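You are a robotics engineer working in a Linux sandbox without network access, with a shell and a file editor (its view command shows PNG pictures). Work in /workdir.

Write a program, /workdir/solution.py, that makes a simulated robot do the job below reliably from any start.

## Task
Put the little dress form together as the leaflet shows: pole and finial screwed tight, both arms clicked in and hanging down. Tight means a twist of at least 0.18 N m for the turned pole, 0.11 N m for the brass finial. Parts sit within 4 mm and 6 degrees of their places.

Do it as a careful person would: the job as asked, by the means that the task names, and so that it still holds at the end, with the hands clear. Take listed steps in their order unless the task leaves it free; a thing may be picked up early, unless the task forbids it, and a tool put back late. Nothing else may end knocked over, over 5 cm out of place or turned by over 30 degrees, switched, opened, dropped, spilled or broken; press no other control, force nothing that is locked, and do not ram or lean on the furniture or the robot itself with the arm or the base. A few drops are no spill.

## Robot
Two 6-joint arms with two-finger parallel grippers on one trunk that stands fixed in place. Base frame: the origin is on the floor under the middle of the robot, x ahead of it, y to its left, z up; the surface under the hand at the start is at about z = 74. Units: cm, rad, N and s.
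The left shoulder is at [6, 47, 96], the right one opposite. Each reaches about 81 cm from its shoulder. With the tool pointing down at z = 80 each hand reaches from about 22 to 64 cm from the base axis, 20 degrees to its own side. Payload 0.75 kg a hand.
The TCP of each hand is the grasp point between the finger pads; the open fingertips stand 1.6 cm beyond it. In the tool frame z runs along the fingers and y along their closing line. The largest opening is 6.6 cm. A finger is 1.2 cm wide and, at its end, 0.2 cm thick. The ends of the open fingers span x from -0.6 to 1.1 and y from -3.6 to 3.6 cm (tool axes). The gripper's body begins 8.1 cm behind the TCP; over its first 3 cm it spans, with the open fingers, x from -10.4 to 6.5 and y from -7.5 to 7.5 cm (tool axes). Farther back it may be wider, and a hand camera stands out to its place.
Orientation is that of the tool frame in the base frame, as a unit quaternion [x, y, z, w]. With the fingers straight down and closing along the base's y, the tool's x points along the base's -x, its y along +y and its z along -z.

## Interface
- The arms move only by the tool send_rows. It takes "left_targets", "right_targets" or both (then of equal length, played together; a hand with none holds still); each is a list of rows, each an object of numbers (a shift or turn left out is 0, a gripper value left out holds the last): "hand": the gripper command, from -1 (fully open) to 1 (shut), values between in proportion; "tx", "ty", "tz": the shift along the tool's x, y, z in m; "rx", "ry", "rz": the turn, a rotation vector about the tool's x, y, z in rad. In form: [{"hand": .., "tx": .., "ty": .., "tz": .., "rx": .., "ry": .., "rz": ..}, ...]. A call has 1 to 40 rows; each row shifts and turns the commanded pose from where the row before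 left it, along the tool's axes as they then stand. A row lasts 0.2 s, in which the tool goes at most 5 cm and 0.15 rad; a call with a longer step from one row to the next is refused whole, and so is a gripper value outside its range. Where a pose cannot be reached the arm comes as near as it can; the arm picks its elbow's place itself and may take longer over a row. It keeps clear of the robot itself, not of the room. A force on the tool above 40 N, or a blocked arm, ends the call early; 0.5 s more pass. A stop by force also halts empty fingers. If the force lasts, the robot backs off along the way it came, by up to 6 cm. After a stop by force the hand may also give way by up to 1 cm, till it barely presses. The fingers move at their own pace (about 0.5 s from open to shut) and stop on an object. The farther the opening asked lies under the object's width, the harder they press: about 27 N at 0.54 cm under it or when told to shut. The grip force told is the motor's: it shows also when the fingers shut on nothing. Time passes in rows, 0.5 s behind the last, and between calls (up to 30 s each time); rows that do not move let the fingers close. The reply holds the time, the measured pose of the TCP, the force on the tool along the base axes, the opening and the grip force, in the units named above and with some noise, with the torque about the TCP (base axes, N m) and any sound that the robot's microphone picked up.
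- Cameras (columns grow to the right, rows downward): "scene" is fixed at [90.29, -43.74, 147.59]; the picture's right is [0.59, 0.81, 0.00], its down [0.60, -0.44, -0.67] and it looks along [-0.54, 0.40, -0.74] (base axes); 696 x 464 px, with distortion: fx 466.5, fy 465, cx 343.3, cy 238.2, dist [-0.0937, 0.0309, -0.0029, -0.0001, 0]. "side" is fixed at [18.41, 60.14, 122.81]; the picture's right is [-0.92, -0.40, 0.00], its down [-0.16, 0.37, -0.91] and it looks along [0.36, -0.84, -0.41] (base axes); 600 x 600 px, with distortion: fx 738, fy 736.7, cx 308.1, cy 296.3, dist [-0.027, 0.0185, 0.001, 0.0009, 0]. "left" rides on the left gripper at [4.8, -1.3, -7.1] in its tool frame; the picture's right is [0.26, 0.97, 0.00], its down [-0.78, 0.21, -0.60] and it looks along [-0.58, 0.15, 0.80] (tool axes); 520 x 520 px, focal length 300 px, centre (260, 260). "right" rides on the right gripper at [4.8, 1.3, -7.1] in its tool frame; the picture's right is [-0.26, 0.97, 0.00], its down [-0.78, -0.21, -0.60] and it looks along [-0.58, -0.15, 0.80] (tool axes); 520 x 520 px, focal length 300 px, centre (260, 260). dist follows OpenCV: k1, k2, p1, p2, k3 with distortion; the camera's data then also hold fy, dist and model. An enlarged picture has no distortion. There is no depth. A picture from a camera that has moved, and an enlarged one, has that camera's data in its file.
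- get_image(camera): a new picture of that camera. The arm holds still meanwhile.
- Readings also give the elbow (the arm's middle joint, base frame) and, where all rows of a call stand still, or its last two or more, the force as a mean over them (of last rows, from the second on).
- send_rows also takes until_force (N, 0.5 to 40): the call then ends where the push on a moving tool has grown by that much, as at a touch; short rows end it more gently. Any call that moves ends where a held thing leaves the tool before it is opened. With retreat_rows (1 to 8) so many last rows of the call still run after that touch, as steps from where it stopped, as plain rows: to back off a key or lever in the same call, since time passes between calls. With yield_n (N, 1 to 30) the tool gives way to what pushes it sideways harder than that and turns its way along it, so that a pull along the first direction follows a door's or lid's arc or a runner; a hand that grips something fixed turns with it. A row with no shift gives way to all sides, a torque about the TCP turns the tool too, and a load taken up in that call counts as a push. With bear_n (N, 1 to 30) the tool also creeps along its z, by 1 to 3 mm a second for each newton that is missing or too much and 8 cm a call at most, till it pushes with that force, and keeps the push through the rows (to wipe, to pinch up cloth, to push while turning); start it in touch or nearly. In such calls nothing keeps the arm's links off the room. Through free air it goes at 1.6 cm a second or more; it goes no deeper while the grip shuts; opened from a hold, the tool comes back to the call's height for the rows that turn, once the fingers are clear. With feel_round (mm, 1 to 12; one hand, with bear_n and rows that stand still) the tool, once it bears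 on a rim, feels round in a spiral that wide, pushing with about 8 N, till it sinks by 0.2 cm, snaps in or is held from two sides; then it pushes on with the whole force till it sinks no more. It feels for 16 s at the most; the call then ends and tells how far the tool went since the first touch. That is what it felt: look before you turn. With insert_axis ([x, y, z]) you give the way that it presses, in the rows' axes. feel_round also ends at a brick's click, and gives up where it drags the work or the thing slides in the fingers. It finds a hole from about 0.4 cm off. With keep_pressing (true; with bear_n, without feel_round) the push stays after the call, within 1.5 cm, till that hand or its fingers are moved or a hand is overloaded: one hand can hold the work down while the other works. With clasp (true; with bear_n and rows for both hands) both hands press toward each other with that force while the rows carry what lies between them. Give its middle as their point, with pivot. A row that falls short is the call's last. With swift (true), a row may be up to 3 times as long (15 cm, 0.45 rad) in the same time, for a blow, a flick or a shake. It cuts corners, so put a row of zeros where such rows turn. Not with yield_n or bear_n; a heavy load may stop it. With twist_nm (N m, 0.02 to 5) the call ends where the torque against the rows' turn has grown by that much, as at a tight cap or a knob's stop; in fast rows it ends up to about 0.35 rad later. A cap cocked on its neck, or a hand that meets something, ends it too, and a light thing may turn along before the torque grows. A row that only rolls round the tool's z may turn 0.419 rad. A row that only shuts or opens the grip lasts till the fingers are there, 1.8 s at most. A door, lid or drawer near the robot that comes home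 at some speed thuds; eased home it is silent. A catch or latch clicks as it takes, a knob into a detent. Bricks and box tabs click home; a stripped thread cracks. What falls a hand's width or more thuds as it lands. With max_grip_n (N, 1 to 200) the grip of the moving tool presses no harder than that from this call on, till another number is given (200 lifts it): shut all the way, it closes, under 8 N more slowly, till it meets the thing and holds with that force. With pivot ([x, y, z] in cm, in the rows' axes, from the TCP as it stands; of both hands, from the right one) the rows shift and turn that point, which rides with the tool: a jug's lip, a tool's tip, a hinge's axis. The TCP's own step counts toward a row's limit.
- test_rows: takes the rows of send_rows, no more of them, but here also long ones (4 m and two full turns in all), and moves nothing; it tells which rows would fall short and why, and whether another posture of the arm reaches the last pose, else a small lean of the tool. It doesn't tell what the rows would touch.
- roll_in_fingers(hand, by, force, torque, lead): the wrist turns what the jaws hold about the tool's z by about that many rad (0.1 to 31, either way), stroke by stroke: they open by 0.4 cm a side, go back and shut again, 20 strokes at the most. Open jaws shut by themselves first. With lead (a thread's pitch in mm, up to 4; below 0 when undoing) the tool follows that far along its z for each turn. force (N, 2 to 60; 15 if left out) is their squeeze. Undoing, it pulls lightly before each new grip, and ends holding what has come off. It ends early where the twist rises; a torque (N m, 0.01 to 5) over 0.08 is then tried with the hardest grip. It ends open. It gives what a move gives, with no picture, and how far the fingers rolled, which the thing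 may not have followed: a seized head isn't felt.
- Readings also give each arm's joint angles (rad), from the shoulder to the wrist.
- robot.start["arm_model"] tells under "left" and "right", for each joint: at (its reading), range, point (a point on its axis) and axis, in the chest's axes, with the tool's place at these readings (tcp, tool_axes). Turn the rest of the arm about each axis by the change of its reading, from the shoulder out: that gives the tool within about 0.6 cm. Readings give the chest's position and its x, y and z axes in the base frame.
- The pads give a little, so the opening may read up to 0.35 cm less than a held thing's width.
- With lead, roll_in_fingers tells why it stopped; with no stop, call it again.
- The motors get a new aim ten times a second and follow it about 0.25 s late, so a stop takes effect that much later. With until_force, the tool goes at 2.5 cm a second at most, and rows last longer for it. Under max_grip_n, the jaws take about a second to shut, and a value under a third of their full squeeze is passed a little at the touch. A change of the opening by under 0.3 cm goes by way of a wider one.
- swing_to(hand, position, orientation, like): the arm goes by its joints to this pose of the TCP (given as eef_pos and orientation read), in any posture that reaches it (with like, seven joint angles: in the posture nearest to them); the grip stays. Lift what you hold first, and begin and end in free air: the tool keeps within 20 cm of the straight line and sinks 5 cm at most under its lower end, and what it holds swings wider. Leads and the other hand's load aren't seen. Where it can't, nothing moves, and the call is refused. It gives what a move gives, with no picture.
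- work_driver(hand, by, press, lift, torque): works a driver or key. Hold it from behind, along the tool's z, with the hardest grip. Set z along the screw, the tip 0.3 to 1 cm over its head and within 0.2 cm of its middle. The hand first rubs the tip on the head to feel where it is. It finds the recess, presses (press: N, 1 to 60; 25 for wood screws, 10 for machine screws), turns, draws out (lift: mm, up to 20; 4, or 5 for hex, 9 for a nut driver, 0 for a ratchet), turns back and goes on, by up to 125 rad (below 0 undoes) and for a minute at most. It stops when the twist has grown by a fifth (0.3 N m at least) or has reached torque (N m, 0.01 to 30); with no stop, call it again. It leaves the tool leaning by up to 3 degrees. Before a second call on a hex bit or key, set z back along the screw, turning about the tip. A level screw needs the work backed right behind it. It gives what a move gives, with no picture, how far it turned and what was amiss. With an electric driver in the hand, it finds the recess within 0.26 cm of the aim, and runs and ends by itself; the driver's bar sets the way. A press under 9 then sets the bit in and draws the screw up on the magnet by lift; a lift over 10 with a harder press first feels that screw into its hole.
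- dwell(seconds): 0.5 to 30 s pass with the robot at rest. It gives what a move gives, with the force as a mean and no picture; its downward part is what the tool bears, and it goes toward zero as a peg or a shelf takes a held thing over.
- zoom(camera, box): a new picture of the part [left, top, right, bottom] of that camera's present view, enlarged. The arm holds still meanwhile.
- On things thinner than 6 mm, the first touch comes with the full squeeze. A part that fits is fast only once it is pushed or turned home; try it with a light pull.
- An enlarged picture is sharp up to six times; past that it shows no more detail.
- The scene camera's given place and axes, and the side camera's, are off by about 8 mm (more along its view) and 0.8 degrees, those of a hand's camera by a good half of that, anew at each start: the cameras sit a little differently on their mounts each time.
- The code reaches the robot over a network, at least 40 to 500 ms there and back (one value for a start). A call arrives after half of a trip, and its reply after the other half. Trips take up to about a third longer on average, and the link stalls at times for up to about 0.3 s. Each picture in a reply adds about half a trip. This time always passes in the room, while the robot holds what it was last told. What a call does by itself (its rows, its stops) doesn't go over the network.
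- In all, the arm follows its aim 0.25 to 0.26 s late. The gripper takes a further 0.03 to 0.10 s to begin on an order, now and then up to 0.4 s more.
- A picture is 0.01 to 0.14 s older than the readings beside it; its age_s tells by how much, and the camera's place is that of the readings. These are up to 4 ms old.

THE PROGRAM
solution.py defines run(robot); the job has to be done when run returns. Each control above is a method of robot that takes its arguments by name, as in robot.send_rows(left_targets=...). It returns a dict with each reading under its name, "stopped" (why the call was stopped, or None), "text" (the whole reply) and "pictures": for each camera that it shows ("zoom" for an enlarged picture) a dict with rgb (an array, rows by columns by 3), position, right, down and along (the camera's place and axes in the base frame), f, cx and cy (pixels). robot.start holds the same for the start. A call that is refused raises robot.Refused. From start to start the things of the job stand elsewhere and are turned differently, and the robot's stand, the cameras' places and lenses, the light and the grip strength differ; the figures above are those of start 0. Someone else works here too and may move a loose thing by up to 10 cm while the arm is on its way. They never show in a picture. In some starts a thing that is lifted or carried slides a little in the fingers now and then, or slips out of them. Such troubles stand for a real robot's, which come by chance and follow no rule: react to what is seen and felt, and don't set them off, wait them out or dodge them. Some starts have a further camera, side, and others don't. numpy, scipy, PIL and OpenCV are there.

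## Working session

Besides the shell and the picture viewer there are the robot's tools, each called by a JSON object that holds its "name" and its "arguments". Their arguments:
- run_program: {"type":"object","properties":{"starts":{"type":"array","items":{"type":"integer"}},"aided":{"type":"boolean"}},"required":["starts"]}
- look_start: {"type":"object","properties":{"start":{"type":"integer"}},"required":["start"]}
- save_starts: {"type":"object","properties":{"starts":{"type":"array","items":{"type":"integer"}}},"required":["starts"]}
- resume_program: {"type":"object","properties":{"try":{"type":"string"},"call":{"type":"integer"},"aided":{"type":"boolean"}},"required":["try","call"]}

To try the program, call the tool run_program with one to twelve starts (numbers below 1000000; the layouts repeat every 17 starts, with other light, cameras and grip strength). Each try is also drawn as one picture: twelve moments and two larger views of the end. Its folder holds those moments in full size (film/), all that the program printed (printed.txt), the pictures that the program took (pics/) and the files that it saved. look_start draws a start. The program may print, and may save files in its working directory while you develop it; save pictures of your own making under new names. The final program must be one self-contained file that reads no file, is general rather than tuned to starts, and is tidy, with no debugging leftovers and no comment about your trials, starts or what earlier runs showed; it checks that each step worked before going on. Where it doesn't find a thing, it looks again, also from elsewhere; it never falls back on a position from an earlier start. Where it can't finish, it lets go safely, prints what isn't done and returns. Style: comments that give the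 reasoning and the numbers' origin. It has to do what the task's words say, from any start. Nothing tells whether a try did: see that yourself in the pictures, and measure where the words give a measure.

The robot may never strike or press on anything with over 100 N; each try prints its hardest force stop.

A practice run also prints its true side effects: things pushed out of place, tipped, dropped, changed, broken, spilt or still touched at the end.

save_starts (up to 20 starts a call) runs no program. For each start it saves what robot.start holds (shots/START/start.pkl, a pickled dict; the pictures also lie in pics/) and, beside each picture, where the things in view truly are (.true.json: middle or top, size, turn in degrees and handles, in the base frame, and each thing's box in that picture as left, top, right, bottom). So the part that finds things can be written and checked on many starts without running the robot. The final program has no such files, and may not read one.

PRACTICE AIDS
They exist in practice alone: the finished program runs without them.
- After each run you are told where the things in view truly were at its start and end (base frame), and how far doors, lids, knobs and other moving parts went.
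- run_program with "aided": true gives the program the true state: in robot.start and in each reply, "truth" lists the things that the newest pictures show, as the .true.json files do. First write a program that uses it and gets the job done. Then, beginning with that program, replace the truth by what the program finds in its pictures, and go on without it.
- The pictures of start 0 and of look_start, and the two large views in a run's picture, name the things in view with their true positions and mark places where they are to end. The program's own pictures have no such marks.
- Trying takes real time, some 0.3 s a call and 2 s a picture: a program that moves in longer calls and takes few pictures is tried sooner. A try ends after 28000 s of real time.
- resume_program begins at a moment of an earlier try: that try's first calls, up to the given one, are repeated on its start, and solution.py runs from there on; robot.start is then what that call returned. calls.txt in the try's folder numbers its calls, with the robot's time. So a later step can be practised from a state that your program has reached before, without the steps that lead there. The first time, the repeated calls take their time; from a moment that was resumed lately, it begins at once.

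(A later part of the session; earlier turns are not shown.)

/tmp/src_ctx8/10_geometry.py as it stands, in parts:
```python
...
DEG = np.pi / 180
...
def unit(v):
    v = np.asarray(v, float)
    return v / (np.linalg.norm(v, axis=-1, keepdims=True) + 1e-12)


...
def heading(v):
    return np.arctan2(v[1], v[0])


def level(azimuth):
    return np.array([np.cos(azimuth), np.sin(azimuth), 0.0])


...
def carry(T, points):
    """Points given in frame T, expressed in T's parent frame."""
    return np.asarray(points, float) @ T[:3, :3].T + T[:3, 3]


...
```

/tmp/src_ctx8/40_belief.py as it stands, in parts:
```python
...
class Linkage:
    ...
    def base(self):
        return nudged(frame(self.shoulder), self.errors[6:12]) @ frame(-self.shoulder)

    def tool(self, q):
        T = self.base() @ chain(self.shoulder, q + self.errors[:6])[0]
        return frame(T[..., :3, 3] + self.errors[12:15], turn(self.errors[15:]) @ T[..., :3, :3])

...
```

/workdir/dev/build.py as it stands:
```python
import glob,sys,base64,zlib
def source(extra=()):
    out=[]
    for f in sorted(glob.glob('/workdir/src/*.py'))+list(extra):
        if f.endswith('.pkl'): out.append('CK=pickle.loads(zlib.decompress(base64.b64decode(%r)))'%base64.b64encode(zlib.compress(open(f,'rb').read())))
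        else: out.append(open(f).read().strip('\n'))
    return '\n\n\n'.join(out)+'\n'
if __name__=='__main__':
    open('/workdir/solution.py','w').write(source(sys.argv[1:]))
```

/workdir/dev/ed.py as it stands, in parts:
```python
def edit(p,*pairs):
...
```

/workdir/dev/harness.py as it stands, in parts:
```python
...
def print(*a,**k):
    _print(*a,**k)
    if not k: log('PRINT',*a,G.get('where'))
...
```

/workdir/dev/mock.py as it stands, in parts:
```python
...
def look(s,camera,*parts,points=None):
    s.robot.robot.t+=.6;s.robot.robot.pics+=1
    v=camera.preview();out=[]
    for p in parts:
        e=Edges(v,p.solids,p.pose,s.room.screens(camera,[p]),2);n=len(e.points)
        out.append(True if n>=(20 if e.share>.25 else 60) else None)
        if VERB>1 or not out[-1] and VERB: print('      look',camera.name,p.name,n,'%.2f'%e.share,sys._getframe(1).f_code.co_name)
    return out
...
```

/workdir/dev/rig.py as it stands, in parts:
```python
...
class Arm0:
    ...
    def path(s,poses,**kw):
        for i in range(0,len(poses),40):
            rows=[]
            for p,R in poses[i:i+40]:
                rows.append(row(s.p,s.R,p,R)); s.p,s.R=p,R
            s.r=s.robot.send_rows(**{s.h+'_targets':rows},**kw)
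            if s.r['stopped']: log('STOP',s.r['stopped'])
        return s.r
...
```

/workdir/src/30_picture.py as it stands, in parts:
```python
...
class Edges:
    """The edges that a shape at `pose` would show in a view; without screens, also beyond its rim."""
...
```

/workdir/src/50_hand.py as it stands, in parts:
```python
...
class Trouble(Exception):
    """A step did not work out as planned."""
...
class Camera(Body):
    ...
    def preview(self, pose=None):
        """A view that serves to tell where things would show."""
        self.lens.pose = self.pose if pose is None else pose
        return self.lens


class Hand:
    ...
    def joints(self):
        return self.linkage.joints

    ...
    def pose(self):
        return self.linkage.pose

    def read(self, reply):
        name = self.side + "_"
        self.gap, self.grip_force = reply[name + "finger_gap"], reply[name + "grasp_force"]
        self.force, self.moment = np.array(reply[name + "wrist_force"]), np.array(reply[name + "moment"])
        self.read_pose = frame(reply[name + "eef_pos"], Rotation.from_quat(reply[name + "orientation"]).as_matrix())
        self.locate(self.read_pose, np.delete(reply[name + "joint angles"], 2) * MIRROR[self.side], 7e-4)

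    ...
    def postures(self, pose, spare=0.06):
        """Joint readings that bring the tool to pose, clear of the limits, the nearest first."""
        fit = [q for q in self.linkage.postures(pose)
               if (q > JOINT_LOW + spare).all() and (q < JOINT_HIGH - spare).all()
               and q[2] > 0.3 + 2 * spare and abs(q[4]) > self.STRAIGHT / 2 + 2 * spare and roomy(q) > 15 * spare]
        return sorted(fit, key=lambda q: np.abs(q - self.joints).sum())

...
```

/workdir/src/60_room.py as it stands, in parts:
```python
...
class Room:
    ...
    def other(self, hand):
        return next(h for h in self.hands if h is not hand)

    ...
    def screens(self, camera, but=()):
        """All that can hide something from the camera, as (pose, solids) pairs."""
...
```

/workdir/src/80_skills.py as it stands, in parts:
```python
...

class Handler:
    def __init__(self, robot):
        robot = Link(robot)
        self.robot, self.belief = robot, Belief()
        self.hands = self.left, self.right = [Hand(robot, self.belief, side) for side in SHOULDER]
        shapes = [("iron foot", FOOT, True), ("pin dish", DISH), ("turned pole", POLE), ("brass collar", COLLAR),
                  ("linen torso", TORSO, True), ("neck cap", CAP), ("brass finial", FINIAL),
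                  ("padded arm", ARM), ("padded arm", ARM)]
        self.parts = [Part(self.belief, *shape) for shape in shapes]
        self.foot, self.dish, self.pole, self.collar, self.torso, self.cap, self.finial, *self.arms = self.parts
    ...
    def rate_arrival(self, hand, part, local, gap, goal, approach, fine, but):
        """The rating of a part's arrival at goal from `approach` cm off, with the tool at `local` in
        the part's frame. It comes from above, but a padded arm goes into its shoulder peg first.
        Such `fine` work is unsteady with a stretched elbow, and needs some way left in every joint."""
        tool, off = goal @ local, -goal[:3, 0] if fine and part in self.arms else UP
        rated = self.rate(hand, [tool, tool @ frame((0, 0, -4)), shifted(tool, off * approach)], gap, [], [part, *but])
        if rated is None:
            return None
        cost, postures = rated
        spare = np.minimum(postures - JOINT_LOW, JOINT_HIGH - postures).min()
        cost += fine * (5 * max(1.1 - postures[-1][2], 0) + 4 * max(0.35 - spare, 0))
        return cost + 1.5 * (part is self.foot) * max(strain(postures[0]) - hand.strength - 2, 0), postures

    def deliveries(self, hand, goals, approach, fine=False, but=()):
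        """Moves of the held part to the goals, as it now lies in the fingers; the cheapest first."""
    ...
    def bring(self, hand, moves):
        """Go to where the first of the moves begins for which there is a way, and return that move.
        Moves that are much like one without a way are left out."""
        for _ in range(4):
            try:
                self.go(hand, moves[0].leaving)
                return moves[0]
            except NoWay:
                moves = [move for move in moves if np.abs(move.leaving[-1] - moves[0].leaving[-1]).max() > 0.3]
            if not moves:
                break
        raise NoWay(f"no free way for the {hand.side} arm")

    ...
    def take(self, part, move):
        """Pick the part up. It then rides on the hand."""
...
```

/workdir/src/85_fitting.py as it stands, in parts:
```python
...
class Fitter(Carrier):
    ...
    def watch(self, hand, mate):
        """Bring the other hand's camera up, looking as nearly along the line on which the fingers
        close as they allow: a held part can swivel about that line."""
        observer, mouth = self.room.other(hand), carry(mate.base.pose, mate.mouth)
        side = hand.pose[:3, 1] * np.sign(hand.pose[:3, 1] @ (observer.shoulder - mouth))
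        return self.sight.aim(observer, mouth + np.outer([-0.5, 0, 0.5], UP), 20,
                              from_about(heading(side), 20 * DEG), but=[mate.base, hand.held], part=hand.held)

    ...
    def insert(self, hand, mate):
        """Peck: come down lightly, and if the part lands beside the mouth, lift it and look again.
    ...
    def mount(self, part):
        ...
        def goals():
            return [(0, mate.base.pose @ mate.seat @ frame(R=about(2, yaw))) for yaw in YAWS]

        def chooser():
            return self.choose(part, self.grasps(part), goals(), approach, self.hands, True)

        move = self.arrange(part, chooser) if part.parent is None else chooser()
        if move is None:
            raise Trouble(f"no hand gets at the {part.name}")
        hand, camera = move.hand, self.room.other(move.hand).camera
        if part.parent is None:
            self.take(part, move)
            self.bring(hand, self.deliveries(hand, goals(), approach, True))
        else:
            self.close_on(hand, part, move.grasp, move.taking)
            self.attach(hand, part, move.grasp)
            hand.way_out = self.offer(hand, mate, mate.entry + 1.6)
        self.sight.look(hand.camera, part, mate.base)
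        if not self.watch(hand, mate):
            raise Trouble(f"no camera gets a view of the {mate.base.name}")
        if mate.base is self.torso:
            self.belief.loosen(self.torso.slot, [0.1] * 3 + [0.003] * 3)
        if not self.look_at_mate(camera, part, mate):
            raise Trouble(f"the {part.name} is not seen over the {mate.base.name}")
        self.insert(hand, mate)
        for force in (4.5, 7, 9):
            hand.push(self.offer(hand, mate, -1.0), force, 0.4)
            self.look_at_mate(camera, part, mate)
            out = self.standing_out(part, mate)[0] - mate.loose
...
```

```bash
cd /workdir; cat src/95_job.py src/87_screwing.py src/89_hanging.py
```

```text
# ---------------------------------------------------------------------------------------------
# The job: the leaflet's steps, each tried again after a look round if it goes wrong
# ---------------------------------------------------------------------------------------------
class Job(Hanger):
    def steps(self):
        return [("finding the parts", self.survey),
                ("1, the iron foot", self.set_foot),
                ("2, the pin dish", lambda: self.put_on(self.dish)),
                ("3, the pole, screwed tight", self.screw_pole),
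                ("4, the collar", lambda: self.put_on(self.collar)),
                ("5, the torso", self.put_torso_on),
                ("6, the neck cap", lambda: self.put_on(self.cap)),
                ("7, the finial, screwed tight", self.screw_finial),
                ("8, the first padded arm", lambda: self.add_arms(1)),
                ("8, the second padded arm", lambda: self.add_arms(2)),
                ("a last look", self.look_over)]

    def put_on(self, part):
        mate = self.mates[part]
        if part.parent is None or not mate.loose and not self.seated(part, mate):
            self.mount(part)

    def put_torso_on(self):
        self.lay_arms_ready()
        self.put_on(self.torso)

    def screw_pole(self):
        self.put_on(self.pole)
        self.screw(self.worker, self.pole, 0.18, 40)
        self.check_screwed(self.pole)

    def screw_finial(self):
        self.put_on(self.finial)
        self.steady(self.helper)
        self.screw(self.worker, self.finial, 0.11, 21)
        self.release(self.helper, self.torso)
        self.check_screwed(self.finial)

    def check_screwed(self, part):
        self.belief.loosen(part.slot, [0, 0, 0.3, 0, 0, 0])
        self.view_mate(self.helper, part, self.mates[part])
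        self.confirm(self.helper, part, self.mates[part], 0.25)

    def socket_for(self, arm):
        """The shoulder that the arm hangs in, else the free one, else the one toward the helper."""
        sides = [np.sign(a.local[0, 3]) * (1 if a is arm else -1) for a in self.arms if a.parent is self.torso]
        return self.socket(sides[0] if sides else
                           np.sign(self.torso.pose[:3, 0] @ (self.helper.shoulder - self.torso.centre)))

    def add_arms(self, count):
        """See to it that so many padded arms hang right."""
        arms = sorted(self.arms, key=lambda a: (a.parent is None, np.linalg.norm(a.centre - self.helper.shoulder)))
        for arm in arms[:count]:
            if arm.parent is None or not self.seated(arm, self.socket_for(arm)):
                self.hang(arm, self.socket_for(arm))

    def look_over(self):
        """With the hands off, see that the arms are still on and hang straight down."""
        self.add_arms(2)
        arms = sorted(self.arms, key=lambda a: np.linalg.norm(a.centre - self.helper.shoulder))
        for hand, arm in zip((self.helper, self.worker), arms):
            self.view_mate(hand, arm, self.socket_for(arm))
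            self.belief.loosen(arm.slot, [0.1, 0.02, 0.02, 0.05, 0.005, 0.005])
            self.confirm(hand, arm, self.socket_for(arm))
        for hand in self.hands:
            self.park(hand)

    def free_hand(self, hand):
        """Bring a hand to a safe state: nothing held, and clear of the parts."""
        hand.read(self.robot.dwell(seconds=0.5))
        hand.relax()
        part = hand.held
        if part is not None and hand.gap < hand.holding_gap / 2:
            part.lose()
            hand.held = hand.taken_from = None
        if hand.way_out is not None:
            way_out, hand.way_out = hand.way_out, None
            hand.glide(way_out)
        if hand.held is not None:
            self.put_back(hand)
        else:
            hand.grip(hand.gap + 1.6)
            near = min((p for p in self.parts if p.known), default=None,
                       key=lambda p: np.linalg.norm(carry(p.pose, p.points) - hand.pose[:3, 3], axis=1).min())
            if near is not None and self.room.clearance(hand, hand.joints, but=[self.room.other(hand)])[0] < 2.5:
                self.back_off(hand, near)

    def recover(self):
        for hand in sorted(self.hands, key=lambda h: h.held is None):
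            self.free_hand(hand)
        if self.room.clutter.size or self.room.bare.any():
            self.look_round()

    def work(self):
        """Returns the steps that are not done."""
        steps = self.steps()
        for done, (name, step) in enumerate(steps):
            for attempt in range(5):
                try:
                    if attempt:
                        self.recover()
                    step()
                    break
                except Trouble as trouble:
                    print(f"Step {name}: {trouble}.")
            else:
                return [name for name, _ in steps[done:]]
        return []

    def give_up(self):
        for action in (self.free_hand, self.park):
            for hand in self.hands:
                try:
                    action(hand)
                except Trouble as trouble:
                    print(f"While letting go: {trouble}.")


def finish(job):
    left = job.work()
    if left:
        job.give_up()
        print("Not done:", "; ".join(left))
    else:
        print("The dress form is together.")


def run(robot):
    finish(Job(robot))
# ---------------------------------------------------------------------------------------------
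# Screwing: long strokes of the last joint, with the fingers straight down the part's axis
# ---------------------------------------------------------------------------------------------
ROLLS = np.linspace(-2.9, 2.9, 30)


class Screwer(Fitter):
    def over(self, part, R):
        """The tool on the part's axis at its holding height, turned about like R."""
        height, _, beyond = HOLDS[part.name]
        return frame(carry(part.pose, UP * (height + beyond)), turn_between(R[:, 2], -UP) @ R)

    def straddle(self, hand, part):
        """Lower the open fingers round a part that stands on the stack."""
        tool = self.over(part, tool_axes(heading(part.centre - hand.shoulder)))
        rise = carry(part.pose, part.points)[:, 2].max() + TIP + 0.8 - tool[2, 3]
        postures = hand.postures(tool)[:1] + hand.postures(shifted(tool, UP * rise), 0.02)[:1]
        if len(postures) < 2:
            raise Trouble(f"the {hand.side} arm does not reach over the {part.name}")
        self.go(hand, [np.r_[postures[0][:5], roll] for roll in ROLLS[::3]] + postures, HOLDS[part.name][1] + 1.6)
        if not self.sight.look(hand.camera, part, part.parent)[0]:
            raise Trouble(f"the {part.name} is not seen on its stud")
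        hand.settle(shifted(self.over(part, hand.pose[:3, :3]), UP * rise), 0.3, 1)
        hand.glide(self.over(part, hand.pose[:3, :3]))

    def sweep(self, hand):
        """The widest range through which the last joint can turn in this posture."""
        postures = np.c_[np.tile(hand.joints[:5], (len(ROLLS), 1)), ROLLS]
        # The other hand's fingers may be just under these, round the torso's neck.
        free = (self.room.clearance(hand, postures, None, [], self.stack()) > 0.2) & (roomy(postures) > 0.3) \
            & (self.room.clearance(hand, postures, None, [], [*self.stack(), self.room.other(hand)]) > 0.7)
        runs = [ROLLS[list(run)] for ok, run in itertools.groupby(range(len(ROLLS)), free.__getitem__) if ok]
        run = max(runs, key=len, default=[])
        if len(run) < 6:
            raise Trouble(f"the {hand.side} hand has no room to turn")
        return run[0], run[-1]

    def regrip(self, hand, part, roll, squeeze):
        """Open a little, turn the empty fingers to `roll`, centre them and grip again.
        Returns the twist that the empty turn took."""
        hand.grip(HOLDS[part.name][1] + 1.0)
        way = np.sign(roll - hand.joints[5])
        hand.roll(roll - hand.joints[5])
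        friction = way * hand.moment[2]
        self.belief.loosen(self.foot.slot, [0.15, 0.15, 0, 0, 0, 0])
        self.belief.loosen(part.slot, [0, 0, 0.08, 0, 0, 0])
        if self.sight.look(hand.camera, part, part.parent) == [False, False]:
            raise Trouble(f"the {part.name} is not between the fingers")
        hand.settle(self.over(part, hand.pose[:3, :3]), 0.12, 2)
        hand.grip(0, squeeze)
        self.check_grip(hand, part)
        return friction

    @staticmethod
    def check_grip(hand, part):
        if abs(hand.gap - HOLDS[part.name][1]) > 0.4:
            raise Trouble(f"the fingers are {hand.gap:.1f} cm apart on the {part.name}")

    def wrench(self, hand, twist):
        """Turn on in small steps, since a stop lets the joint spring back, till the twist reads so
        high three times over. Returns the most that it did. It ends early where the twist falls
        off, for slipping fingers soon squeeze the part out sideways. Pressing down keeps the foot
        from turning on the table."""
        hand.feed(shifted(hand.pose, -UP * 0.25), UP, 0)
        twists, most = [0, 0], 0
        while len(twists) < 16 and most < twist and np.mean(twists[-3:]) > most - twist / 6:
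            hand.roll(0.025)
            twists.append(hand.moment[2])
            most = max(most, np.mean(twists[-3:]))
        hand.relax()
        return most

    def screw(self, hand, part, tight, squeeze):
        """Turn the part in till the twist is well over `tight`. The reading includes the last
        joint's friction, which shows when the empty fingers turn back."""
        self.straddle(hand, part)
        low, high = self.sweep(hand)
        turned, frictions, margin, snug = 0.0, [], 1.45, False
        while turned < 70:  # the threads take up to 6 turns, and the fingers slip a little
            frictions.append(self.regrip(hand, part, max(low, hand.joints[5] - 1.2) if snug else low, squeeze))
            if not snug:
                hand.feed(shifted(hand.pose, -UP * 0.15), UP, 0)
                snug = hand.roll(high - 0.25 - hand.joints[5], twist_nm=0.6 * tight)
                turned += hand.joints[5] - low
                self.check_grip(hand, part)
            if snug:
                friction = max(np.median(frictions), 0.03)
                twist = self.wrench(hand, 1.6 * tight + friction) - friction
                self.check_grip(hand, part)
                if twist >= margin * tight:
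                    return self.release(hand, part)
                # Squeeze harder next time, and settle for a little less.
                turned, squeeze, margin = turned + 4, squeeze + 2, max(margin - 0.05, 1.25)
                snug = twist > 0.6 * tight
        raise Trouble(f"the {part.name} does not get tight")

    def steady(self, hand):
        """Hold the torso's neck from the side, under the cap, so that it cannot turn on its rod."""
        neck, options = carry(self.torso.pose, UP * 18.95), []
        for pitch, swing in itertools.product((90, 100), range(-45, 46, 15)):
            R = tool_axes(heading(neck - hand.shoulder) + swing * DEG, pitch * DEG)
            tool = frame(neck - R[:, 2] * 1.1, R)
            rated = self.rate(hand, [tool @ frame((0, 0, -back)) for back in (0, 3, 7)], 4.8, [], self.stack())
            if rated:
                options.append((rated[0], Grasp(inverse(self.torso.pose) @ tool, 2.95, 0), rated[1]))
        if not options:
            raise Trouble(f"the {hand.side} arm does not reach the torso's neck")
        self.close_on(hand, self.torso, *min(options, key=lambda option: option[0])[1:])
        self.belief.loosen(self.torso.slot, [0.1, 0.1, 0.03, 0.007, 0.007, 0.02])
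# ---------------------------------------------------------------------------------------------
# Hanging the padded arms: one hand pushes the peg, the other backs the form at its finial
# ---------------------------------------------------------------------------------------------
class Hanger(Screwer):
    def __init__(self, robot):
        super().__init__(robot)
        self.hung_by = {}

    def present(self, holder, mate, goal):
        """Turn the torso on its rod, by the tight finial, till the seat is turned like goal.
        The holder keeps its grip, with its camera where it sees that shoulder from above."""
        low, high = self.sweep(holder)
        for _ in range(5):
            turning = -turn_of(goal[:3, :3] @ (self.torso.pose @ mate.seat)[:3, :3].T)[2]
            facing = turn_of(turn_between(holder.pose[:3, 0] * [1, 1, 0], -goal[:3, 0]))[2]
            aside = -1 if holder is self.left else 1
            views = holder.joints[5] - facing + aside * np.pi / 3 + np.array([-2, 0, 2]) * np.pi
            view = min(views, key=lambda roll: abs(roll - np.clip(roll, low, high)))
            view = np.clip(view, low, high)
            start = np.clip(view - turning, low, high)
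            if abs(turning) < 4 * DEG and abs(holder.joints[5] - view) < 0.3 and holder.grip_force > 5:
                return
            self.regrip(holder, self.finial, start, 18)
            turned = np.clip(start + turning, low, high) - holder.joints[5]
            holder.roll(turned)
            self.torso.local = self.torso.local @ frame(R=about(2, -turned))
            self.belief.loosen(self.torso.slot, [0, 0, 0, 0, 0, 0.04])
            self.sight.look(holder.camera, self.torso)
        raise Trouble("the torso does not turn on its rod")

    def look_at_peg(self, holder, hand, mate):
        """From above and from behind; True if the arm shows in both views."""
        arm = hand.held
        points = carry(self.torso.pose, mate.mouth) + 4.5 * np.vstack([np.eye(3), -np.eye(3)])
        for sd in ([0.15, 0.03, 0.15, 0.04, 0.04, 0.02], [0.6, 0.05, 0.6, 0.15, 0.15, 0.1]):
            self.belief.loosen(arm.slot, sd)
            seen = [self.sight.look(h.camera, arm, self.torso, points=points) for h in (holder, hand)]
            if any(pair[0] for pair in seen) and any(pair[1] for pair in seen) and \
                    not any(pair[0] is False for pair in seen):
                return True
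        return False

    def press(self, holder, hand, mate):
        """Lean on the peg, harder step by step till it snaps, and let off again. The holder leans
        against it with 0.77 of that: the ratio of the two heights above the foot."""
        axis, mouth = -self.torso.pose[:3, :3] @ mate.out, carry(self.torso.pose, mate.mouth)
        bases = {h: h.command for h in (holder, hand)}

        def lean(*forces):
            targets = {}
            for h, share, point in ((hand, 1, mouth), (holder, -0.77, holder.pose[:3, 3])):
                commands = [bases[h] + h.lean(share * force * axis, point) for force in forces]
                targets[h.side + "_targets"], h.command = h.rows(commands) + [{}], commands[-1]
            reply = self.robot.send_rows(**targets)
            for h in bases:
                h.read(reply)
                if reply["stopped"]:
                    h.command, h.way = h.joints, np.zeros(6)
            return not reply["stopped"]

        force = 0
        while force < 8 and not self.clicked():  # it takes about 3 N
            force += 1
            if not lean(force):
                return
        if force:
            lean(*range(force - 1, -1, -1))

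    def clicked(self):
        return self.robot.sounds[-1:] in (["snap"], ["click"])

    def plug(self, holder, hand, mate):
        """Feed the peg in. A miss is hardly felt, since the form gives way, but it is seen."""
        arm = hand.held
        for _ in range(6):
            hand.glide(self.offer(hand, mate, PEG + 1.5))
            hand.way_out = hand.pose
            for outs in ((1.9,), (1.7, 1.5, 1.3)):
                for out in outs:
                    hand.feed(self.offer(hand, mate, out))
                if not self.look_at_peg(holder, hand, mate):
                    raise Trouble("the padded arm is not seen at the shoulder")
            axis = -self.torso.pose[:3, :3] @ mate.out
            for out in (1.15, 0.95, 0.75, 0.5):
                hand.feed(self.offer(hand, mate, out), axis, 0.3)
            self.belief.loosen(self.torso.slot, [0.1, 0.1, 0.02, 0.005, 0.005, 0.03])
            if self.look_at_peg(holder, hand, mate) and self.standing_out(arm, mate)[0] < PEG - 0.25:
                for out in (0.25, 0):
                    hand.feed(self.offer(hand, mate, out), axis, 0.3)
                self.press(holder, hand, mate)
                if self.clicked():
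                    return
        raise Trouble("the padded arm does not click in")

    def hang(self, arm, mate):
        """Plug a padded arm in. One that hangs askew or stands out is gripped and pressed anew."""
        holder, hand, lying = self.worker, self.helper, arm.parent is None
        if lying:
            self.hung_by[arm] = self.arrange(arm, lambda: self.fetch_arm(arm))
        move = self.hung_by[arm]
        self.straddle(holder, self.finial)
        self.present(holder, mate, move.goal)
        if lying:
            self.take(arm, move)
            # As the arm now lies in the fingers, the torso may have to turn once more.
            move.grasp.local = inverse(arm.local)
            goals = [(0.6 * (angle_between(seat[:3, 0], move.goal[:3, 0]) > 5 * DEG), seat) for seat in self.shoulders()]
            onward = self.deliveries(hand, goals, OFF_SHOULDER, True, self.stack())[0]
            self.hung_by[arm] = onward._replace(grasp=move.grasp)
            self.present(holder, mate, onward.goal)
            self.go(hand, onward.leaving)
        else:
            self.close_on(hand, arm, move.grasp, move.leaving[:2])
            self.attach(hand, arm, move.grasp)
        self.belief.loosen(self.torso.slot, [0.1, 0.1, 0.05, 0.007, 0.007, 0.02])
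        self.belief.loosen(arm.slot, [0.2, 0.04, 0.2, 0.07, 0.06, 0.02])
        if not self.look_at_peg(holder, hand, mate):
            raise Trouble("the padded arm is not seen at the shoulder")
        self.robot.sounds.clear()
        if lying:
            self.plug(holder, hand, mate)
        else:
            hand.glide(self.offer(hand, mate, 0))
            self.press(holder, hand, mate)
        self.let_go(hand, self.torso, self.torso.pose @ mate.seat, [0.15, 0.03, 0.03, 0.05, 0.01, 0.01], 1.4)
        self.confirm(hand, arm, mate)
        self.release(holder, self.finial)
```

```bash
cd /workdir; export OMP_NUM_THREADS=1 OPENBLAS_NUM_THREADS=1; cat > /tmp/t15.py <<'E'
src=open('/workdir/dev/mock.py').read().split("if __name__=='__main__'")
exec(src[0])
_w=Fitter.watch
def watch(s,hand,mate):
    ob=s.room.other(hand);mouth=carry(mate.base.pose,mate.mouth)
    r=_w(s,hand,mate)
    side=hand.pose[:3,1]*np.sign(hand.pose[:3,1]@(ob.shoulder-mouth))
    d=unit(ob.camera.pose[:3,3]-mouth)
    e=Edges(ob.camera.preview(),hand.held.solids,hand.held.pose,s.room.screens(ob.camera,[hand.held]),2)
    print('   WATCH',hand.held.name,r,'obs heading %.0f side %.0f toolz %s camx %.0f | view az %.0f el %.0f dist %.0f share %.2f'%(heading(ob.shoulder-mouth)/DEG,heading(side)/DEG,hand.pose[:3,2].round(2),heading(hand.pose[:3,0])/DEG,heading(d)/DEG,np.arcsin(d[2])/DEG,np.linalg.norm(ob.camera.pose[:3,3]-mouth),e.share),hand.joints.round(2))
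    return r
Fitter.watch=watch
exec("if __name__=='__main__'"+src[1])
E
(python3 /tmp/t15.py 9 0 1 2 3 4 5 6 7 > /tmp/a9.txt 2>&1 & python3 /tmp/t15.py 16 8 10 11 12 13 14 15 > /tmp/a16.txt 2>&1; wait); grep -hE "START|WATCH|TROUBLE" /tmp/a9.txt /tmp/a16.txt | sed 's/   WATCH//; s/obs heading/oh/; s/  */ /g' | cut -c1-150
```

```text
START 9
 pin dish True oh -117 side -135 toolz [ 0. -0. -1.] camx 135 | view az -97 el 48 dist 34 share 0.49 [-0.77 0.52 1.67 -0. 0.96 0.02]
 turned pole False oh -117 side 165 toolz [ 0.17 0.62 -0.77] camx -105 | view az -102 el 34 dist 68 share 0.00 [-1. 0.78 1.23 0.5 1.63 -2.4 ]
 TROUBLE 3, the pole, screwed tight no camera gets a view of the iron foot ['put_on', 'mount']
START 0
 pin dish True oh -115 side -135 toolz [-0.24 0.24 -0.94] camx 135 | view az -95 el 24 dist 34 share 0.51 [-0.84 0.73 1.32 -0.02 1.45 -0.05]
 turned pole True oh -115 side -135 toolz [ 0.24 -0.24 -0.94] camx 135 | view az -115 el 36 dist 34 share 0.64 [-0.86 0.27 2. 0.05 0.52 -0.12]
 brass collar True oh 131 side 150 toolz [ 0.32 0.56 -0.77] camx -120 | view az 131 el 24 dist 20 share 0.52 [ 1.15 0.74 1.02 -0.1 0.69 0.16]
 linen torso True oh 131 side 135 toolz [ 0.67 0.66 -0.34] camx 45 | view az 131 el 24 dist 20 share 0.76 [ 1.26 0.49 1.14 -0.98 0.55 -2.06]
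 neck cap True oh -115 side -135 toolz [ 0.12 -0.12 -0.98] camx 135 | view az -115 el 12 dist 20 share 0.59 [-0.86 0.16 1.23 0.01 1.58 -0.07]
 brass finial True oh -115 side -135 toolz [ 0.12 -0.12 -0.98] camx 135 | view az -115 el 12 dist 20 share 0.55 [-0.86 0.17 1.2 0.01 1.59 -0.07]
START 1
 pin dish True oh -115 side -135 toolz [ 0.12 -0.12 -0.98] camx 135 | view az -115 el 36 dist 26 share 0.46 [-0.86 0.41 1.87 0.02 0.69 -0.08]
 turned pole True oh -115 side -135 toolz [ 0.12 -0.12 -0.98] camx 135 | view az -115 el 36 dist 34 share 0.44 [-0.86 0.34 1.84 0.02 0.78 -0.08]
 brass collar True oh 131 side 150 toolz [ 0.32 0.56 -0.77] camx -120 | view az 131 el 24 dist 20 share 0.52 [ 1.15 0.74 1.02 -0.1 0.69 0.16]
 linen torso True oh -115 side -135 toolz [ 0.45 -0.46 -0.77] camx 135 | view az -135 el 24 dist 20 share 0.75 [-0.88 -0.18 1.75 0.08 0.88 -0.12]
 neck cap True oh -115 side -135 toolz [ 0.45 -0.46 -0.77] camx 135 | view az -115 el 24 dist 20 share 0.57 [-0.88 -0.18 1.79 0.07 0.84 -0.11]
 brass finial True oh -115 side -135 toolz [ 0.12 -0.12 -0.98] camx 135 | view az -115 el 12 dist 20 share 0.55 [-0.85 0.17 1.2 0.01 1.59 -0.06]
START 2
 pin dish True oh -116 side -135 toolz [ 0. -0. -1.] camx 135 | view az -116 el 36 dist 34 share 0.43 [-0.82 0.5 1.7 0. 0.94 -0.03]
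 turned pole True oh -116 side 180 toolz [ 0. 0.5 -0.87] camx -90 | view az -116 el 36 dist 34 share 0.31 [-0.96 0.73 1.24 0.29 1.6 -2.58]
 brass collar True oh -116 side -135 toolz [-0. 0. -1.] camx 135 | view az -96 el 24 dist 26 share 0.50 [-0.82 0.33 1.56 -0. 1.25 -0.03]
 linen torso True oh -116 side -135 toolz [ 0.45 -0.46 -0.76] camx 135 | view az -136 el 24 dist 20 share 0.69 [-0.83 -0.18 1.75 0.03 0.87 -0.05]
 neck cap True oh -116 side -135 toolz [ 0.45 -0.46 -0.77] camx 135 | view az -136 el 12 dist 20 share 0.56 [-0.83 -0.18 1.79 0.03 0.84 -0.05]
 brass finial True oh -116 side -135 toolz [ 0.12 -0.12 -0.98] camx 135 | view az -116 el 12 dist 20 share 0.56 [-0.82 0.17 1.21 0.01 1.59 -0.03]
START 3
 pin dish True oh -115 side -135 toolz [ 0. -0. -1.] camx 135 | view az -115 el 36 dist 34 share 0.43 [-0.85 0.5 1.7 0. 0.94 -0.06]
 turned pole True oh 131 side 150 toolz [ 0.32 0.56 -0.77] camx -120 | view az 151 el 36 dist 26 share 0.78 [ 1.15 0.84 1.12 -0.14 0.49 0.2 ]
 brass collar True oh -115 side -135 toolz [ 0.12 -0.12 -0.98] camx 135 | view az -135 el 12 dist 20 share 0.44 [-0.86 0.22 1.73 0.01 1.02 -0.08]
 linen torso True oh -115 side -135 toolz [ 0.46 -0.45 -0.77] camx 135 | view az -115 el 24 dist 20 share 0.73 [-0.88 -0.18 1.75 0.08 0.88 -0.13]
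 neck cap True oh -115 side -135 toolz [ 0.35 -0.35 -0.87] camx 135 | view az -115 el 24 dist 20 share 0.57 [-0.87 -0.08 1.61 0.05 1.09 -0.09]
 brass finial True oh -115 side -135 toolz [ 0.12 -0.12 -0.98] camx 135 | view az -115 el 12 dist 20 share 0.56 [-0.86 0.17 1.2 0.01 1.59 -0.07]
START 4
 pin dish True oh -116 side -135 toolz [ 0. -0. -1.] camx 135 | view az -96 el 24 dist 26 share 0.58 [-0.79 0.5 1.7 0. 0.94 0. ]
 turned pole True oh -116 side -90 toolz [-0.5 0. -0.87] camx -0 | view az -96 el 24 dist 26 share 0.71 [-0.64 0.73 1.26 -0.3 1.59 2.56]
 brass collar True oh -116 side -135 toolz [ 0. -0. -1.] camx 135 | view az -96 el 24 dist 26 share 0.49 [-0.79 0.33 1.56 -0. 1.25 -0. ]
 linen torso True oh -116 side -135 toolz [ 0.46 -0.45 -0.77] camx 135 | view az -136 el 24 dist 20 share 0.68 [-0.79 -0.18 1.76 0. 0.87 -0. ]
 neck cap True oh -116 side -135 toolz [ 0.35 -0.35 -0.87] camx 135 | view az -136 el 12 dist 20 share 0.61 [-0.79 -0.09 1.62 0. 1.09 -0.01]
 brass finial True oh -116 side -120 toolz [ 0.15 -0.09 -0.98] camx 150 | view az -116 el 12 dist 20 share 0.45 [-0.81 0.17 1.2 0.05 1.6 -0.28]
START 5
 pin dish True oh -113 side -135 toolz [ 0. -0. -1.] camx 135 | view az -113 el 36 dist 34 share 0.43 [-0.92 0.47 1.75 0. 0.92 -0.13]
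 turned pole True oh -113 side -135 toolz [ 0. 0. -1.] camx 135 | view az -113 el 36 dist 34 share 0.35 [-0.92 0.41 1.72 0. 1.01 -0.13]
 brass collar True oh -113 side -135 toolz [ 0.12 -0.12 -0.98] camx 135 | view az -113 el 24 dist 26 share 0.43 [-0.93 0.19 1.78 0.03 1. -0.16]
 linen torso True oh -113 side -150 toolz [ 0.17 -0.3 -0.94] camx 120 | view az -133 el 24 dist 20 share 0.74 [-0.89 0. 1.43 -0.05 1.37 0.16]
 neck cap True oh -113 side -150 toolz [ 0.17 -0.3 -0.94] camx 120 | view az -113 el 12 dist 20 share 0.71 [-0.89 -0. 1.47 -0.05 1.33 0.15]
 brass finial True oh -113 side -45 toolz [-0.24 -0.24 -0.94] camx -135 | view az -73 el 12 dist 20 share 0.62 [-0.75 0.24 1.13 -0.35 1.76 -1.62]
START 6
 pin dish True oh -116 side -135 toolz [ 0. -0. -1.] camx 135 | view az -96 el 48 dist 34 share 0.51 [-0.82 0.5 1.7 0. 0.94 -0.03]
 turned pole True oh -116 side -135 toolz [ 0.24 -0.24 -0.94] camx 135 | view az -116 el 48 dist 34 share 0.64 [-0.83 0.27 2. 0.03 0.52 -0.06]
 brass collar True oh 133 side 150 toolz [ 0.32 0.56 -0.77] camx -120 | view az 133 el 24 dist 20 share 0.50 [ 1.14 0.8 0.91 -0.09 0.74 0.14]
 linen torso True oh -116 side -135 toolz [ 0.24 -0.24 -0.94] camx 135 | view az -136 el 24 dist 20 share 0.75 [-0.82 0.04 1.39 0.01 1.37 -0.04]
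 neck cap True oh -116 side -135 toolz [ 0.12 -0.12 -0.98] camx 135 | view az -136 el 12 dist 20 share 0.62 [-0.82 0.16 1.23 0.01 1.57 -0.03]
 brass finial True oh -116 side -135 toolz [ 0.24 -0.24 -0.94] camx 135 | view az -136 el 12 dist 20 share 0.47 [-0.82 0.04 1.41 0.01 1.35 -0.03]
START 7
 pin dish True oh -117 side -135 toolz [ 0. -0. -1.] camx 135 | view az -117 el 24 dist 26 share 0.49 [-0.72 0.5 1.7 0. 0.94 0.06]
 turned pole True oh -117 side -135 toolz [ 0.12 -0.12 -0.98] camx 135 | view az -117 el 24 dist 26 share 0.45 [-0.72 0.34 1.84 -0.02 0.78 0.08]
 brass collar True oh -117 side -135 toolz [ 0. -0. -1.] camx 135 | view az -137 el 12 dist 20 share 0.42 [-0.72 0.33 1.55 -0. 1.25 0.06]
 linen torso True oh -117 side -75 toolz [ 0.84 0.22 -0.5 ] camx -165 | view az -77 el 12 dist 20 share 0.88 [-1.14 0.05 1.68 1.07 1.35 -1.62]
 neck cap True oh -117 side -135 toolz [ 0.24 -0.24 -0.94] camx 135 | view az -117 el 12 dist 20 share 0.61 [-0.71 0.03 1.43 -0.03 1.33 0.09]
 brass finial True oh -117 side -135 toolz [ 0.12 -0.12 -0.98] camx 135 | view az -117 el 12 dist 20 share 0.54 [-0.72 0.17 1.2 -0.01 1.59 0.07]
START 16
 pin dish True oh -115 side -135 toolz [-0.24 0.24 -0.94] camx 135 | view az -115 el 36 dist 34 share 0.34 [-0.84 0.73 1.32 -0.02 1.45 -0.05]
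 TROUBLE 2, the pin dish the pin dish does not go onto the iron foot ['put_on', 'mount', 'insert']
START 8
 pin dish True oh -114 side -150 toolz [-0. -0. -1.] camx 120 | view az -114 el 36 dist 34 share 0.55 [-0.93 0.49 1.71 -0. 0.94 0.11]
 turned pole True oh 127 side 150 toolz [ 0.25 0.43 -0.87] camx -120 | view az 127 el 36 dist 26 share 0.78 [ 1.18 0.8 1.11 -0.1 0.71 0.19]
 brass collar True oh 127 side 165 toolz [ 0.16 0.62 -0.77] camx -105 | view az 147 el 24 dist 20 share 0.51 [ 1.12 0.63 1.23 0.22 0.61 -0.34]
 linen torso True oh -114 side -30 toolz [-0.43 -0.75 -0.5 ] camx 60 | view az -54 el 12 dist 20 share 0.87 [-0.5 0.14 1.56 -1.05 1.52 1.69]
 neck cap True oh -114 side -150 toolz [ 0.09 -0.15 -0.99] camx 120 | view az -114 el 24 dist 26 share 0.58 [-0.92 0.15 1.25 -0.02 1.57 0.12]
 brass finial True oh -114 side -30 toolz [-0.09 -0.15 -0.98] camx -120 | view az -74 el 24 dist 20 share 0.60 [-0.85 0.24 1.1 -0.17 1.74 -1.94]
START 10
 pin dish True oh -115 side -135 toolz [ 0. -0. -1.] camx 135 | view az -95 el 24 dist 26 share 0.59 [-0.85 0.5 1.7 0. 0.94 -0.07]
 turned pole True oh -115 side -135 toolz [ 0. 0. -1.] camx 135 | view az -95 el 12 dist 20 share 0.49 [-0.85 0.44 1.67 0. 1.03 -0.07]
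 brass collar True oh -115 side -135 toolz [ 0.12 -0.12 -0.98] camx 135 | view az -135 el 12 dist 20 share 0.45 [-0.86 0.22 1.73 0.01 1.02 -0.08]
 linen torso True oh 131 side 135 toolz [ 0.66 0.66 -0.34] camx 45 | view az 131 el 24 dist 20 share 0.73 [ 1.26 0.49 1.14 -0.98 0.54 -2.06]
 neck cap True oh -115 side -135 toolz [ 0.12 -0.12 -0.99] camx 135 | view az -115 el 12 dist 20 share 0.60 [-0.86 0.16 1.23 0.01 1.58 -0.07]
 brass finial True oh -115 side -135 toolz [ 0.45 -0.45 -0.77] camx 135 | view az -115 el 12 dist 20 share 0.66 [-0.88 -0.17 1.76 0.08 0.86 -0.12]
START 11
 pin dish True oh -115 side -135 toolz [-0. 0. -1.] camx 135 | view az -95 el 48 dist 34 share 0.53 [-0.85 0.5 1.7 -0. 0.94 -0.06]
 turned pole True oh -115 side -135 toolz [-0. 0. -1.] camx 135 | view az -75 el 36 dist 34 share 0.65 [-0.85 0.44 1.67 -0. 1.03 -0.06]
 brass collar True oh -115 side -75 toolz [-0.62 -0.17 -0.77] camx -165 | view az -95 el 24 dist 26 share 0.51 [-0.61 0.63 1.22 -0.53 1.75 -0.85]
 linen torso True oh -115 side -135 toolz [ 0.12 -0.12 -0.98] camx 135 | view az -115 el 24 dist 20 share 0.69 [-0.86 0.17 1.17 0.01 1.62 -0.07]
 neck cap True oh -115 side -135 toolz [ 0.12 -0.12 -0.98] camx 135 | view az -115 el 12 dist 20 share 0.59 [-0.86 0.16 1.23 0.01 1.58 -0.07]
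 brass finial True oh -115 side -135 toolz [ 0.35 -0.36 -0.87] camx 135 | view az -115 el 12 dist 20 share 0.62 [-0.87 -0.07 1.59 0.04 1.1 -0.09]
START 12
 pin dish True oh -115 side -135 toolz [ 0. -0. -1.] camx 135 | view az -95 el 48 dist 34 share 0.53 [-0.91 0.51 1.68 0. 0.95 -0.13]
 turned pole True oh -115 side -135 toolz [ 0. 0. -1.] camx 135 | view az -115 el 36 dist 34 share 0.35 [-0.91 0.45 1.66 0. 1.04 -0.13]
 brass collar True oh -115 side -150 toolz [ 0. -0. -1.] camx 120 | view az -115 el 24 dist 26 share 0.47 [-0.91 0.34 1.54 0. 1.26 0.13]
 linen torso True oh -115 side -135 toolz [ 0.24 -0.24 -0.94] camx 135 | view az -135 el 24 dist 20 share 0.71 [-0.94 0.05 1.37 0.05 1.38 -0.15]
 neck cap True oh -115 side -150 toolz [ 0.17 -0.3 -0.94] camx 120 | view az -115 el 12 dist 20 share 0.71 [-0.89 0.04 1.41 -0.06 1.34 0.17]
 brass finial True oh -115 side -135 toolz [ 0.12 -0.12 -0.98] camx 135 | view az -115 el 12 dist 20 share 0.57 [-0.92 0.18 1.19 0.02 1.6 -0.13]
START 13
 pin dish True oh -115 side -135 toolz [ 0. -0. -1.] camx 135 | view az -115 el 36 dist 34 share 0.42 [-0.88 0.5 1.69 -0. 0.95 -0.1 ]
 turned pole True oh 129 side 135 toolz [ 0.45 0.45 -0.77] camx -135 | view az 129 el 36 dist 26 share 0.80 [ 1.22 0.82 1.15 -0.52 0.58 0.78]
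 brass collar True oh -115 side -135 toolz [ 0. -0. -1.] camx 135 | view az -95 el 24 dist 26 share 0.51 [-0.88 0.34 1.55 0. 1.25 -0.1 ]
 linen torso True oh -115 side -150 toolz [ 0.38 -0.66 -0.64] camx 120 | view az -135 el 24 dist 20 share 0.68 [-0.79 -0.25 1.9 -0.33 0.66 0.43]
 neck cap True oh -115 side -135 toolz [ 0.12 -0.12 -0.99] camx 135 | view az -115 el 12 dist 20 share 0.61 [-0.89 0.17 1.22 0.02 1.58 -0.1 ]
 brass finial True oh -115 side -150 toolz [ 0.17 -0.3 -0.94] camx 120 | view az -115 el 12 dist 20 share 0.64 [-0.85 0.05 1.4 -0.07 1.36 0.2 ]
START 14
 pin dish True oh -116 side -135 toolz [ 0. -0. -1.] camx 135 | view az -96 el 36 dist 34 share 0.56 [-0.79 0.5 1.7 0. 0.94 0. ]
 turned pole True oh -116 side -135 toolz [ 0.12 -0.12 -0.98] camx 135 | view az -96 el 36 dist 34 share 0.61 [-0.79 0.34 1.84 0. 0.78 0. ]
 brass collar True oh -116 side -135 toolz [ 0. -0. -1.] camx 135 | view az -96 el 24 dist 26 share 0.52 [-0.79 0.33 1.56 0. 1.25 0. ]
 linen torso True oh -116 side -135 toolz [ 0.45 -0.45 -0.77] camx 135 | view az -136 el 24 dist 20 share 0.75 [-0.79 -0.18 1.76 -0. 0.87 0. ]
 neck cap True oh -116 side -60 toolz [ 0.3 0.17 -0.94] camx 30 | view az -76 el 12 dist 26 share 0.62 [-0.95 0.24 1.14 0.35 1.71 1.73]
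 brass finial True oh -116 side -135 toolz [ 0.12 -0.12 -0.98] camx 135 | view az -116 el 12 dist 20 share 0.56 [-0.79 0.17 1.21 0. 1.59 -0. ]
START 15
 pin dish True oh -115 side -180 toolz [ 0. -0.34 -0.94] camx 90 | view az -115 el 36 dist 26 share 0.81 [-0.71 0.38 1.96 -0.47 0.62 1.22]
 turned pole True oh 132 side 150 toolz [ 0.32 0.56 -0.77] camx -120 | view az 152 el 36 dist 26 share 0.77 [ 1.16 0.87 1.05 -0.14 0.53 0.2 ]
 brass collar True oh -115 side -135 toolz [ 0. -0. -1.] camx 135 | view az -135 el 12 dist 20 share 0.44 [-0.84 0.31 1.59 0. 1.24 -0.05]
 linen torso True oh 132 side 135 toolz [ 0.66 0.67 -0.34] camx 45 | view az 132 el 24 dist 20 share 0.67 [ 1.27 0.53 1.08 -0.95 0.56 -2.1 ]
 neck cap True oh -115 side -135 toolz [ 0. -0. -1.] camx 135 | view az -115 el 12 dist 20 share 0.59 [-0.84 0.28 1.06 0. 1.8 -0.05]
 brass finial True oh -115 side -135 toolz [ 0.35 -0.35 -0.87] camx 135 | view az -115 el 12 dist 20 share 0.60 [-0.85 -0.1 1.62 0.04 1.1 -0.08]
```

```bash
cd /workdir; cat > /tmp/e1.py <<'E'
import sys; sys.path.insert(0,'dev')
from ed import edit
edit('src/80_skills.py',
('''        Such `fine` work is unsteady with a stretched elbow, and needs some way left in every joint."""''',
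 '''        Such `fine` work is unsteady with a stretched elbow, and needs some way left in every joint.
        The other hand's camera watches it, so the gripper's body should not lean toward that arm."""'''),
('''        cost += fine * (5 * max(1.1 - postures[-1][2], 0) + 4 * max(0.35 - spare, 0))
''','''        in_view = -tool[:3, 2] @ level(heading(self.room.other(hand).shoulder - tool[:3, 3])) * (part not in self.arms)
        cost += fine * (5 * max(1.1 - postures[-1][2], 0) + 4 * max(0.35 - spare, 0) + 2 * max(in_view, 0))
'''),
('''        """Go to where the first of the moves begins for which there is a way, and return that move.
        Moves that are much like one without a way are left out."""''','''        """Go to where the first of the moves begins for which there is a way, and return that move."""'''),
('''                moves = [move for move in moves if np.abs(move.leaving[-1] - moves[0].leaving[-1]).max() > 0.3]
''','''                moves = unlike(moves[0], moves)
'''),
('''class Handler:
''','''def unlike(failed, moves):
    """The moves that arrive in another posture than one that has failed."""
    return [move for move in moves if np.abs(move.leaving[-1] - failed.leaving[-1]).max() > 0.3]


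class Handler:
'''))
edit('src/85_fitting.py',
('''        observer, mouth = self.room.other(hand), carry(mate.base.pose, mate.mouth)
        side''','''        self.sight.look(hand.camera, hand.held, mate.base)
        observer, mouth = self.room.other(hand), carry(mate.base.pose, mate.mouth)
        side'''),
('''        hand, camera = move.hand, self.room.other(move.hand).camera
        if part.parent is None:
            self.take(part, move)
            self.bring(hand, self.deliveries(hand, goals(), approach, True))
        else:''','''        hand, camera, moves = move.hand, self.room.other(move.hand).camera, []
        if part.parent is None:
            self.take(part, move)
            moves = self.deliveries(hand, goals(), approach, True)
            moves = unlike(self.bring(hand, moves), moves)
        else:'''),
('''        self.sight.look(hand.camera, part, mate.base)
        if not self.watch(hand, mate):
            raise Trouble(f"no camera gets a view of the {mate.base.name}")
''','''        while not self.watch(hand, mate):
            if not moves:
                raise Trouble(f"no camera gets a view of the {mate.base.name}")
            moves = unlike(self.bring(hand, moves), moves)
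'''))
E
python3 /tmp/e1.py; export OMP_NUM_THREADS=1 OPENBLAS_NUM_THREADS=1; (python3 /tmp/t15.py 9 0 1 2 3 4 5 6 7 > /tmp/m1.txt 2>&1 & python3 /tmp/t15.py 16 8 10 11 12 13 14 15 > /tmp/m2.txt 2>&1; wait); grep -hE "START|TROUBLE|Traceback|NOWAY|JUMP|share 0\.[0-3]" /tmp/m1.txt /tmp/m2.txt | sed 's/   WATCH//; s/obs heading/oh/; s/  */ /g' | cut -c1-150
```

```text
START 9
START 0
START 1
START 2
START 3
START 4
START 5
 turned pole True oh -113 side -135 toolz [ 0. 0. -1.] camx 135 | view az -113 el 36 dist 34 share 0.35 [-0.92 0.41 1.72 0. 1.01 -0.13]
START 6
START 7
START 16
START 8
START 10
START 11
START 12
 turned pole True oh -115 side -135 toolz [ 0. 0. -1.] camx 135 | view az -115 el 36 dist 34 share 0.35 [-0.91 0.45 1.66 0. 1.04 -0.13]
START 13
START 14
START 15
```

```bash
cd /workdir; python3 dev/build.py dev/harness.py; wc -l solution.py; rm -rf /tmp/src_ctx9; cp -r src /tmp/src_ctx9; df -h /workdir | tail -1
```

```text
3106 solution.py
/dev/vda        252G  6.7G   75G   9% /
```

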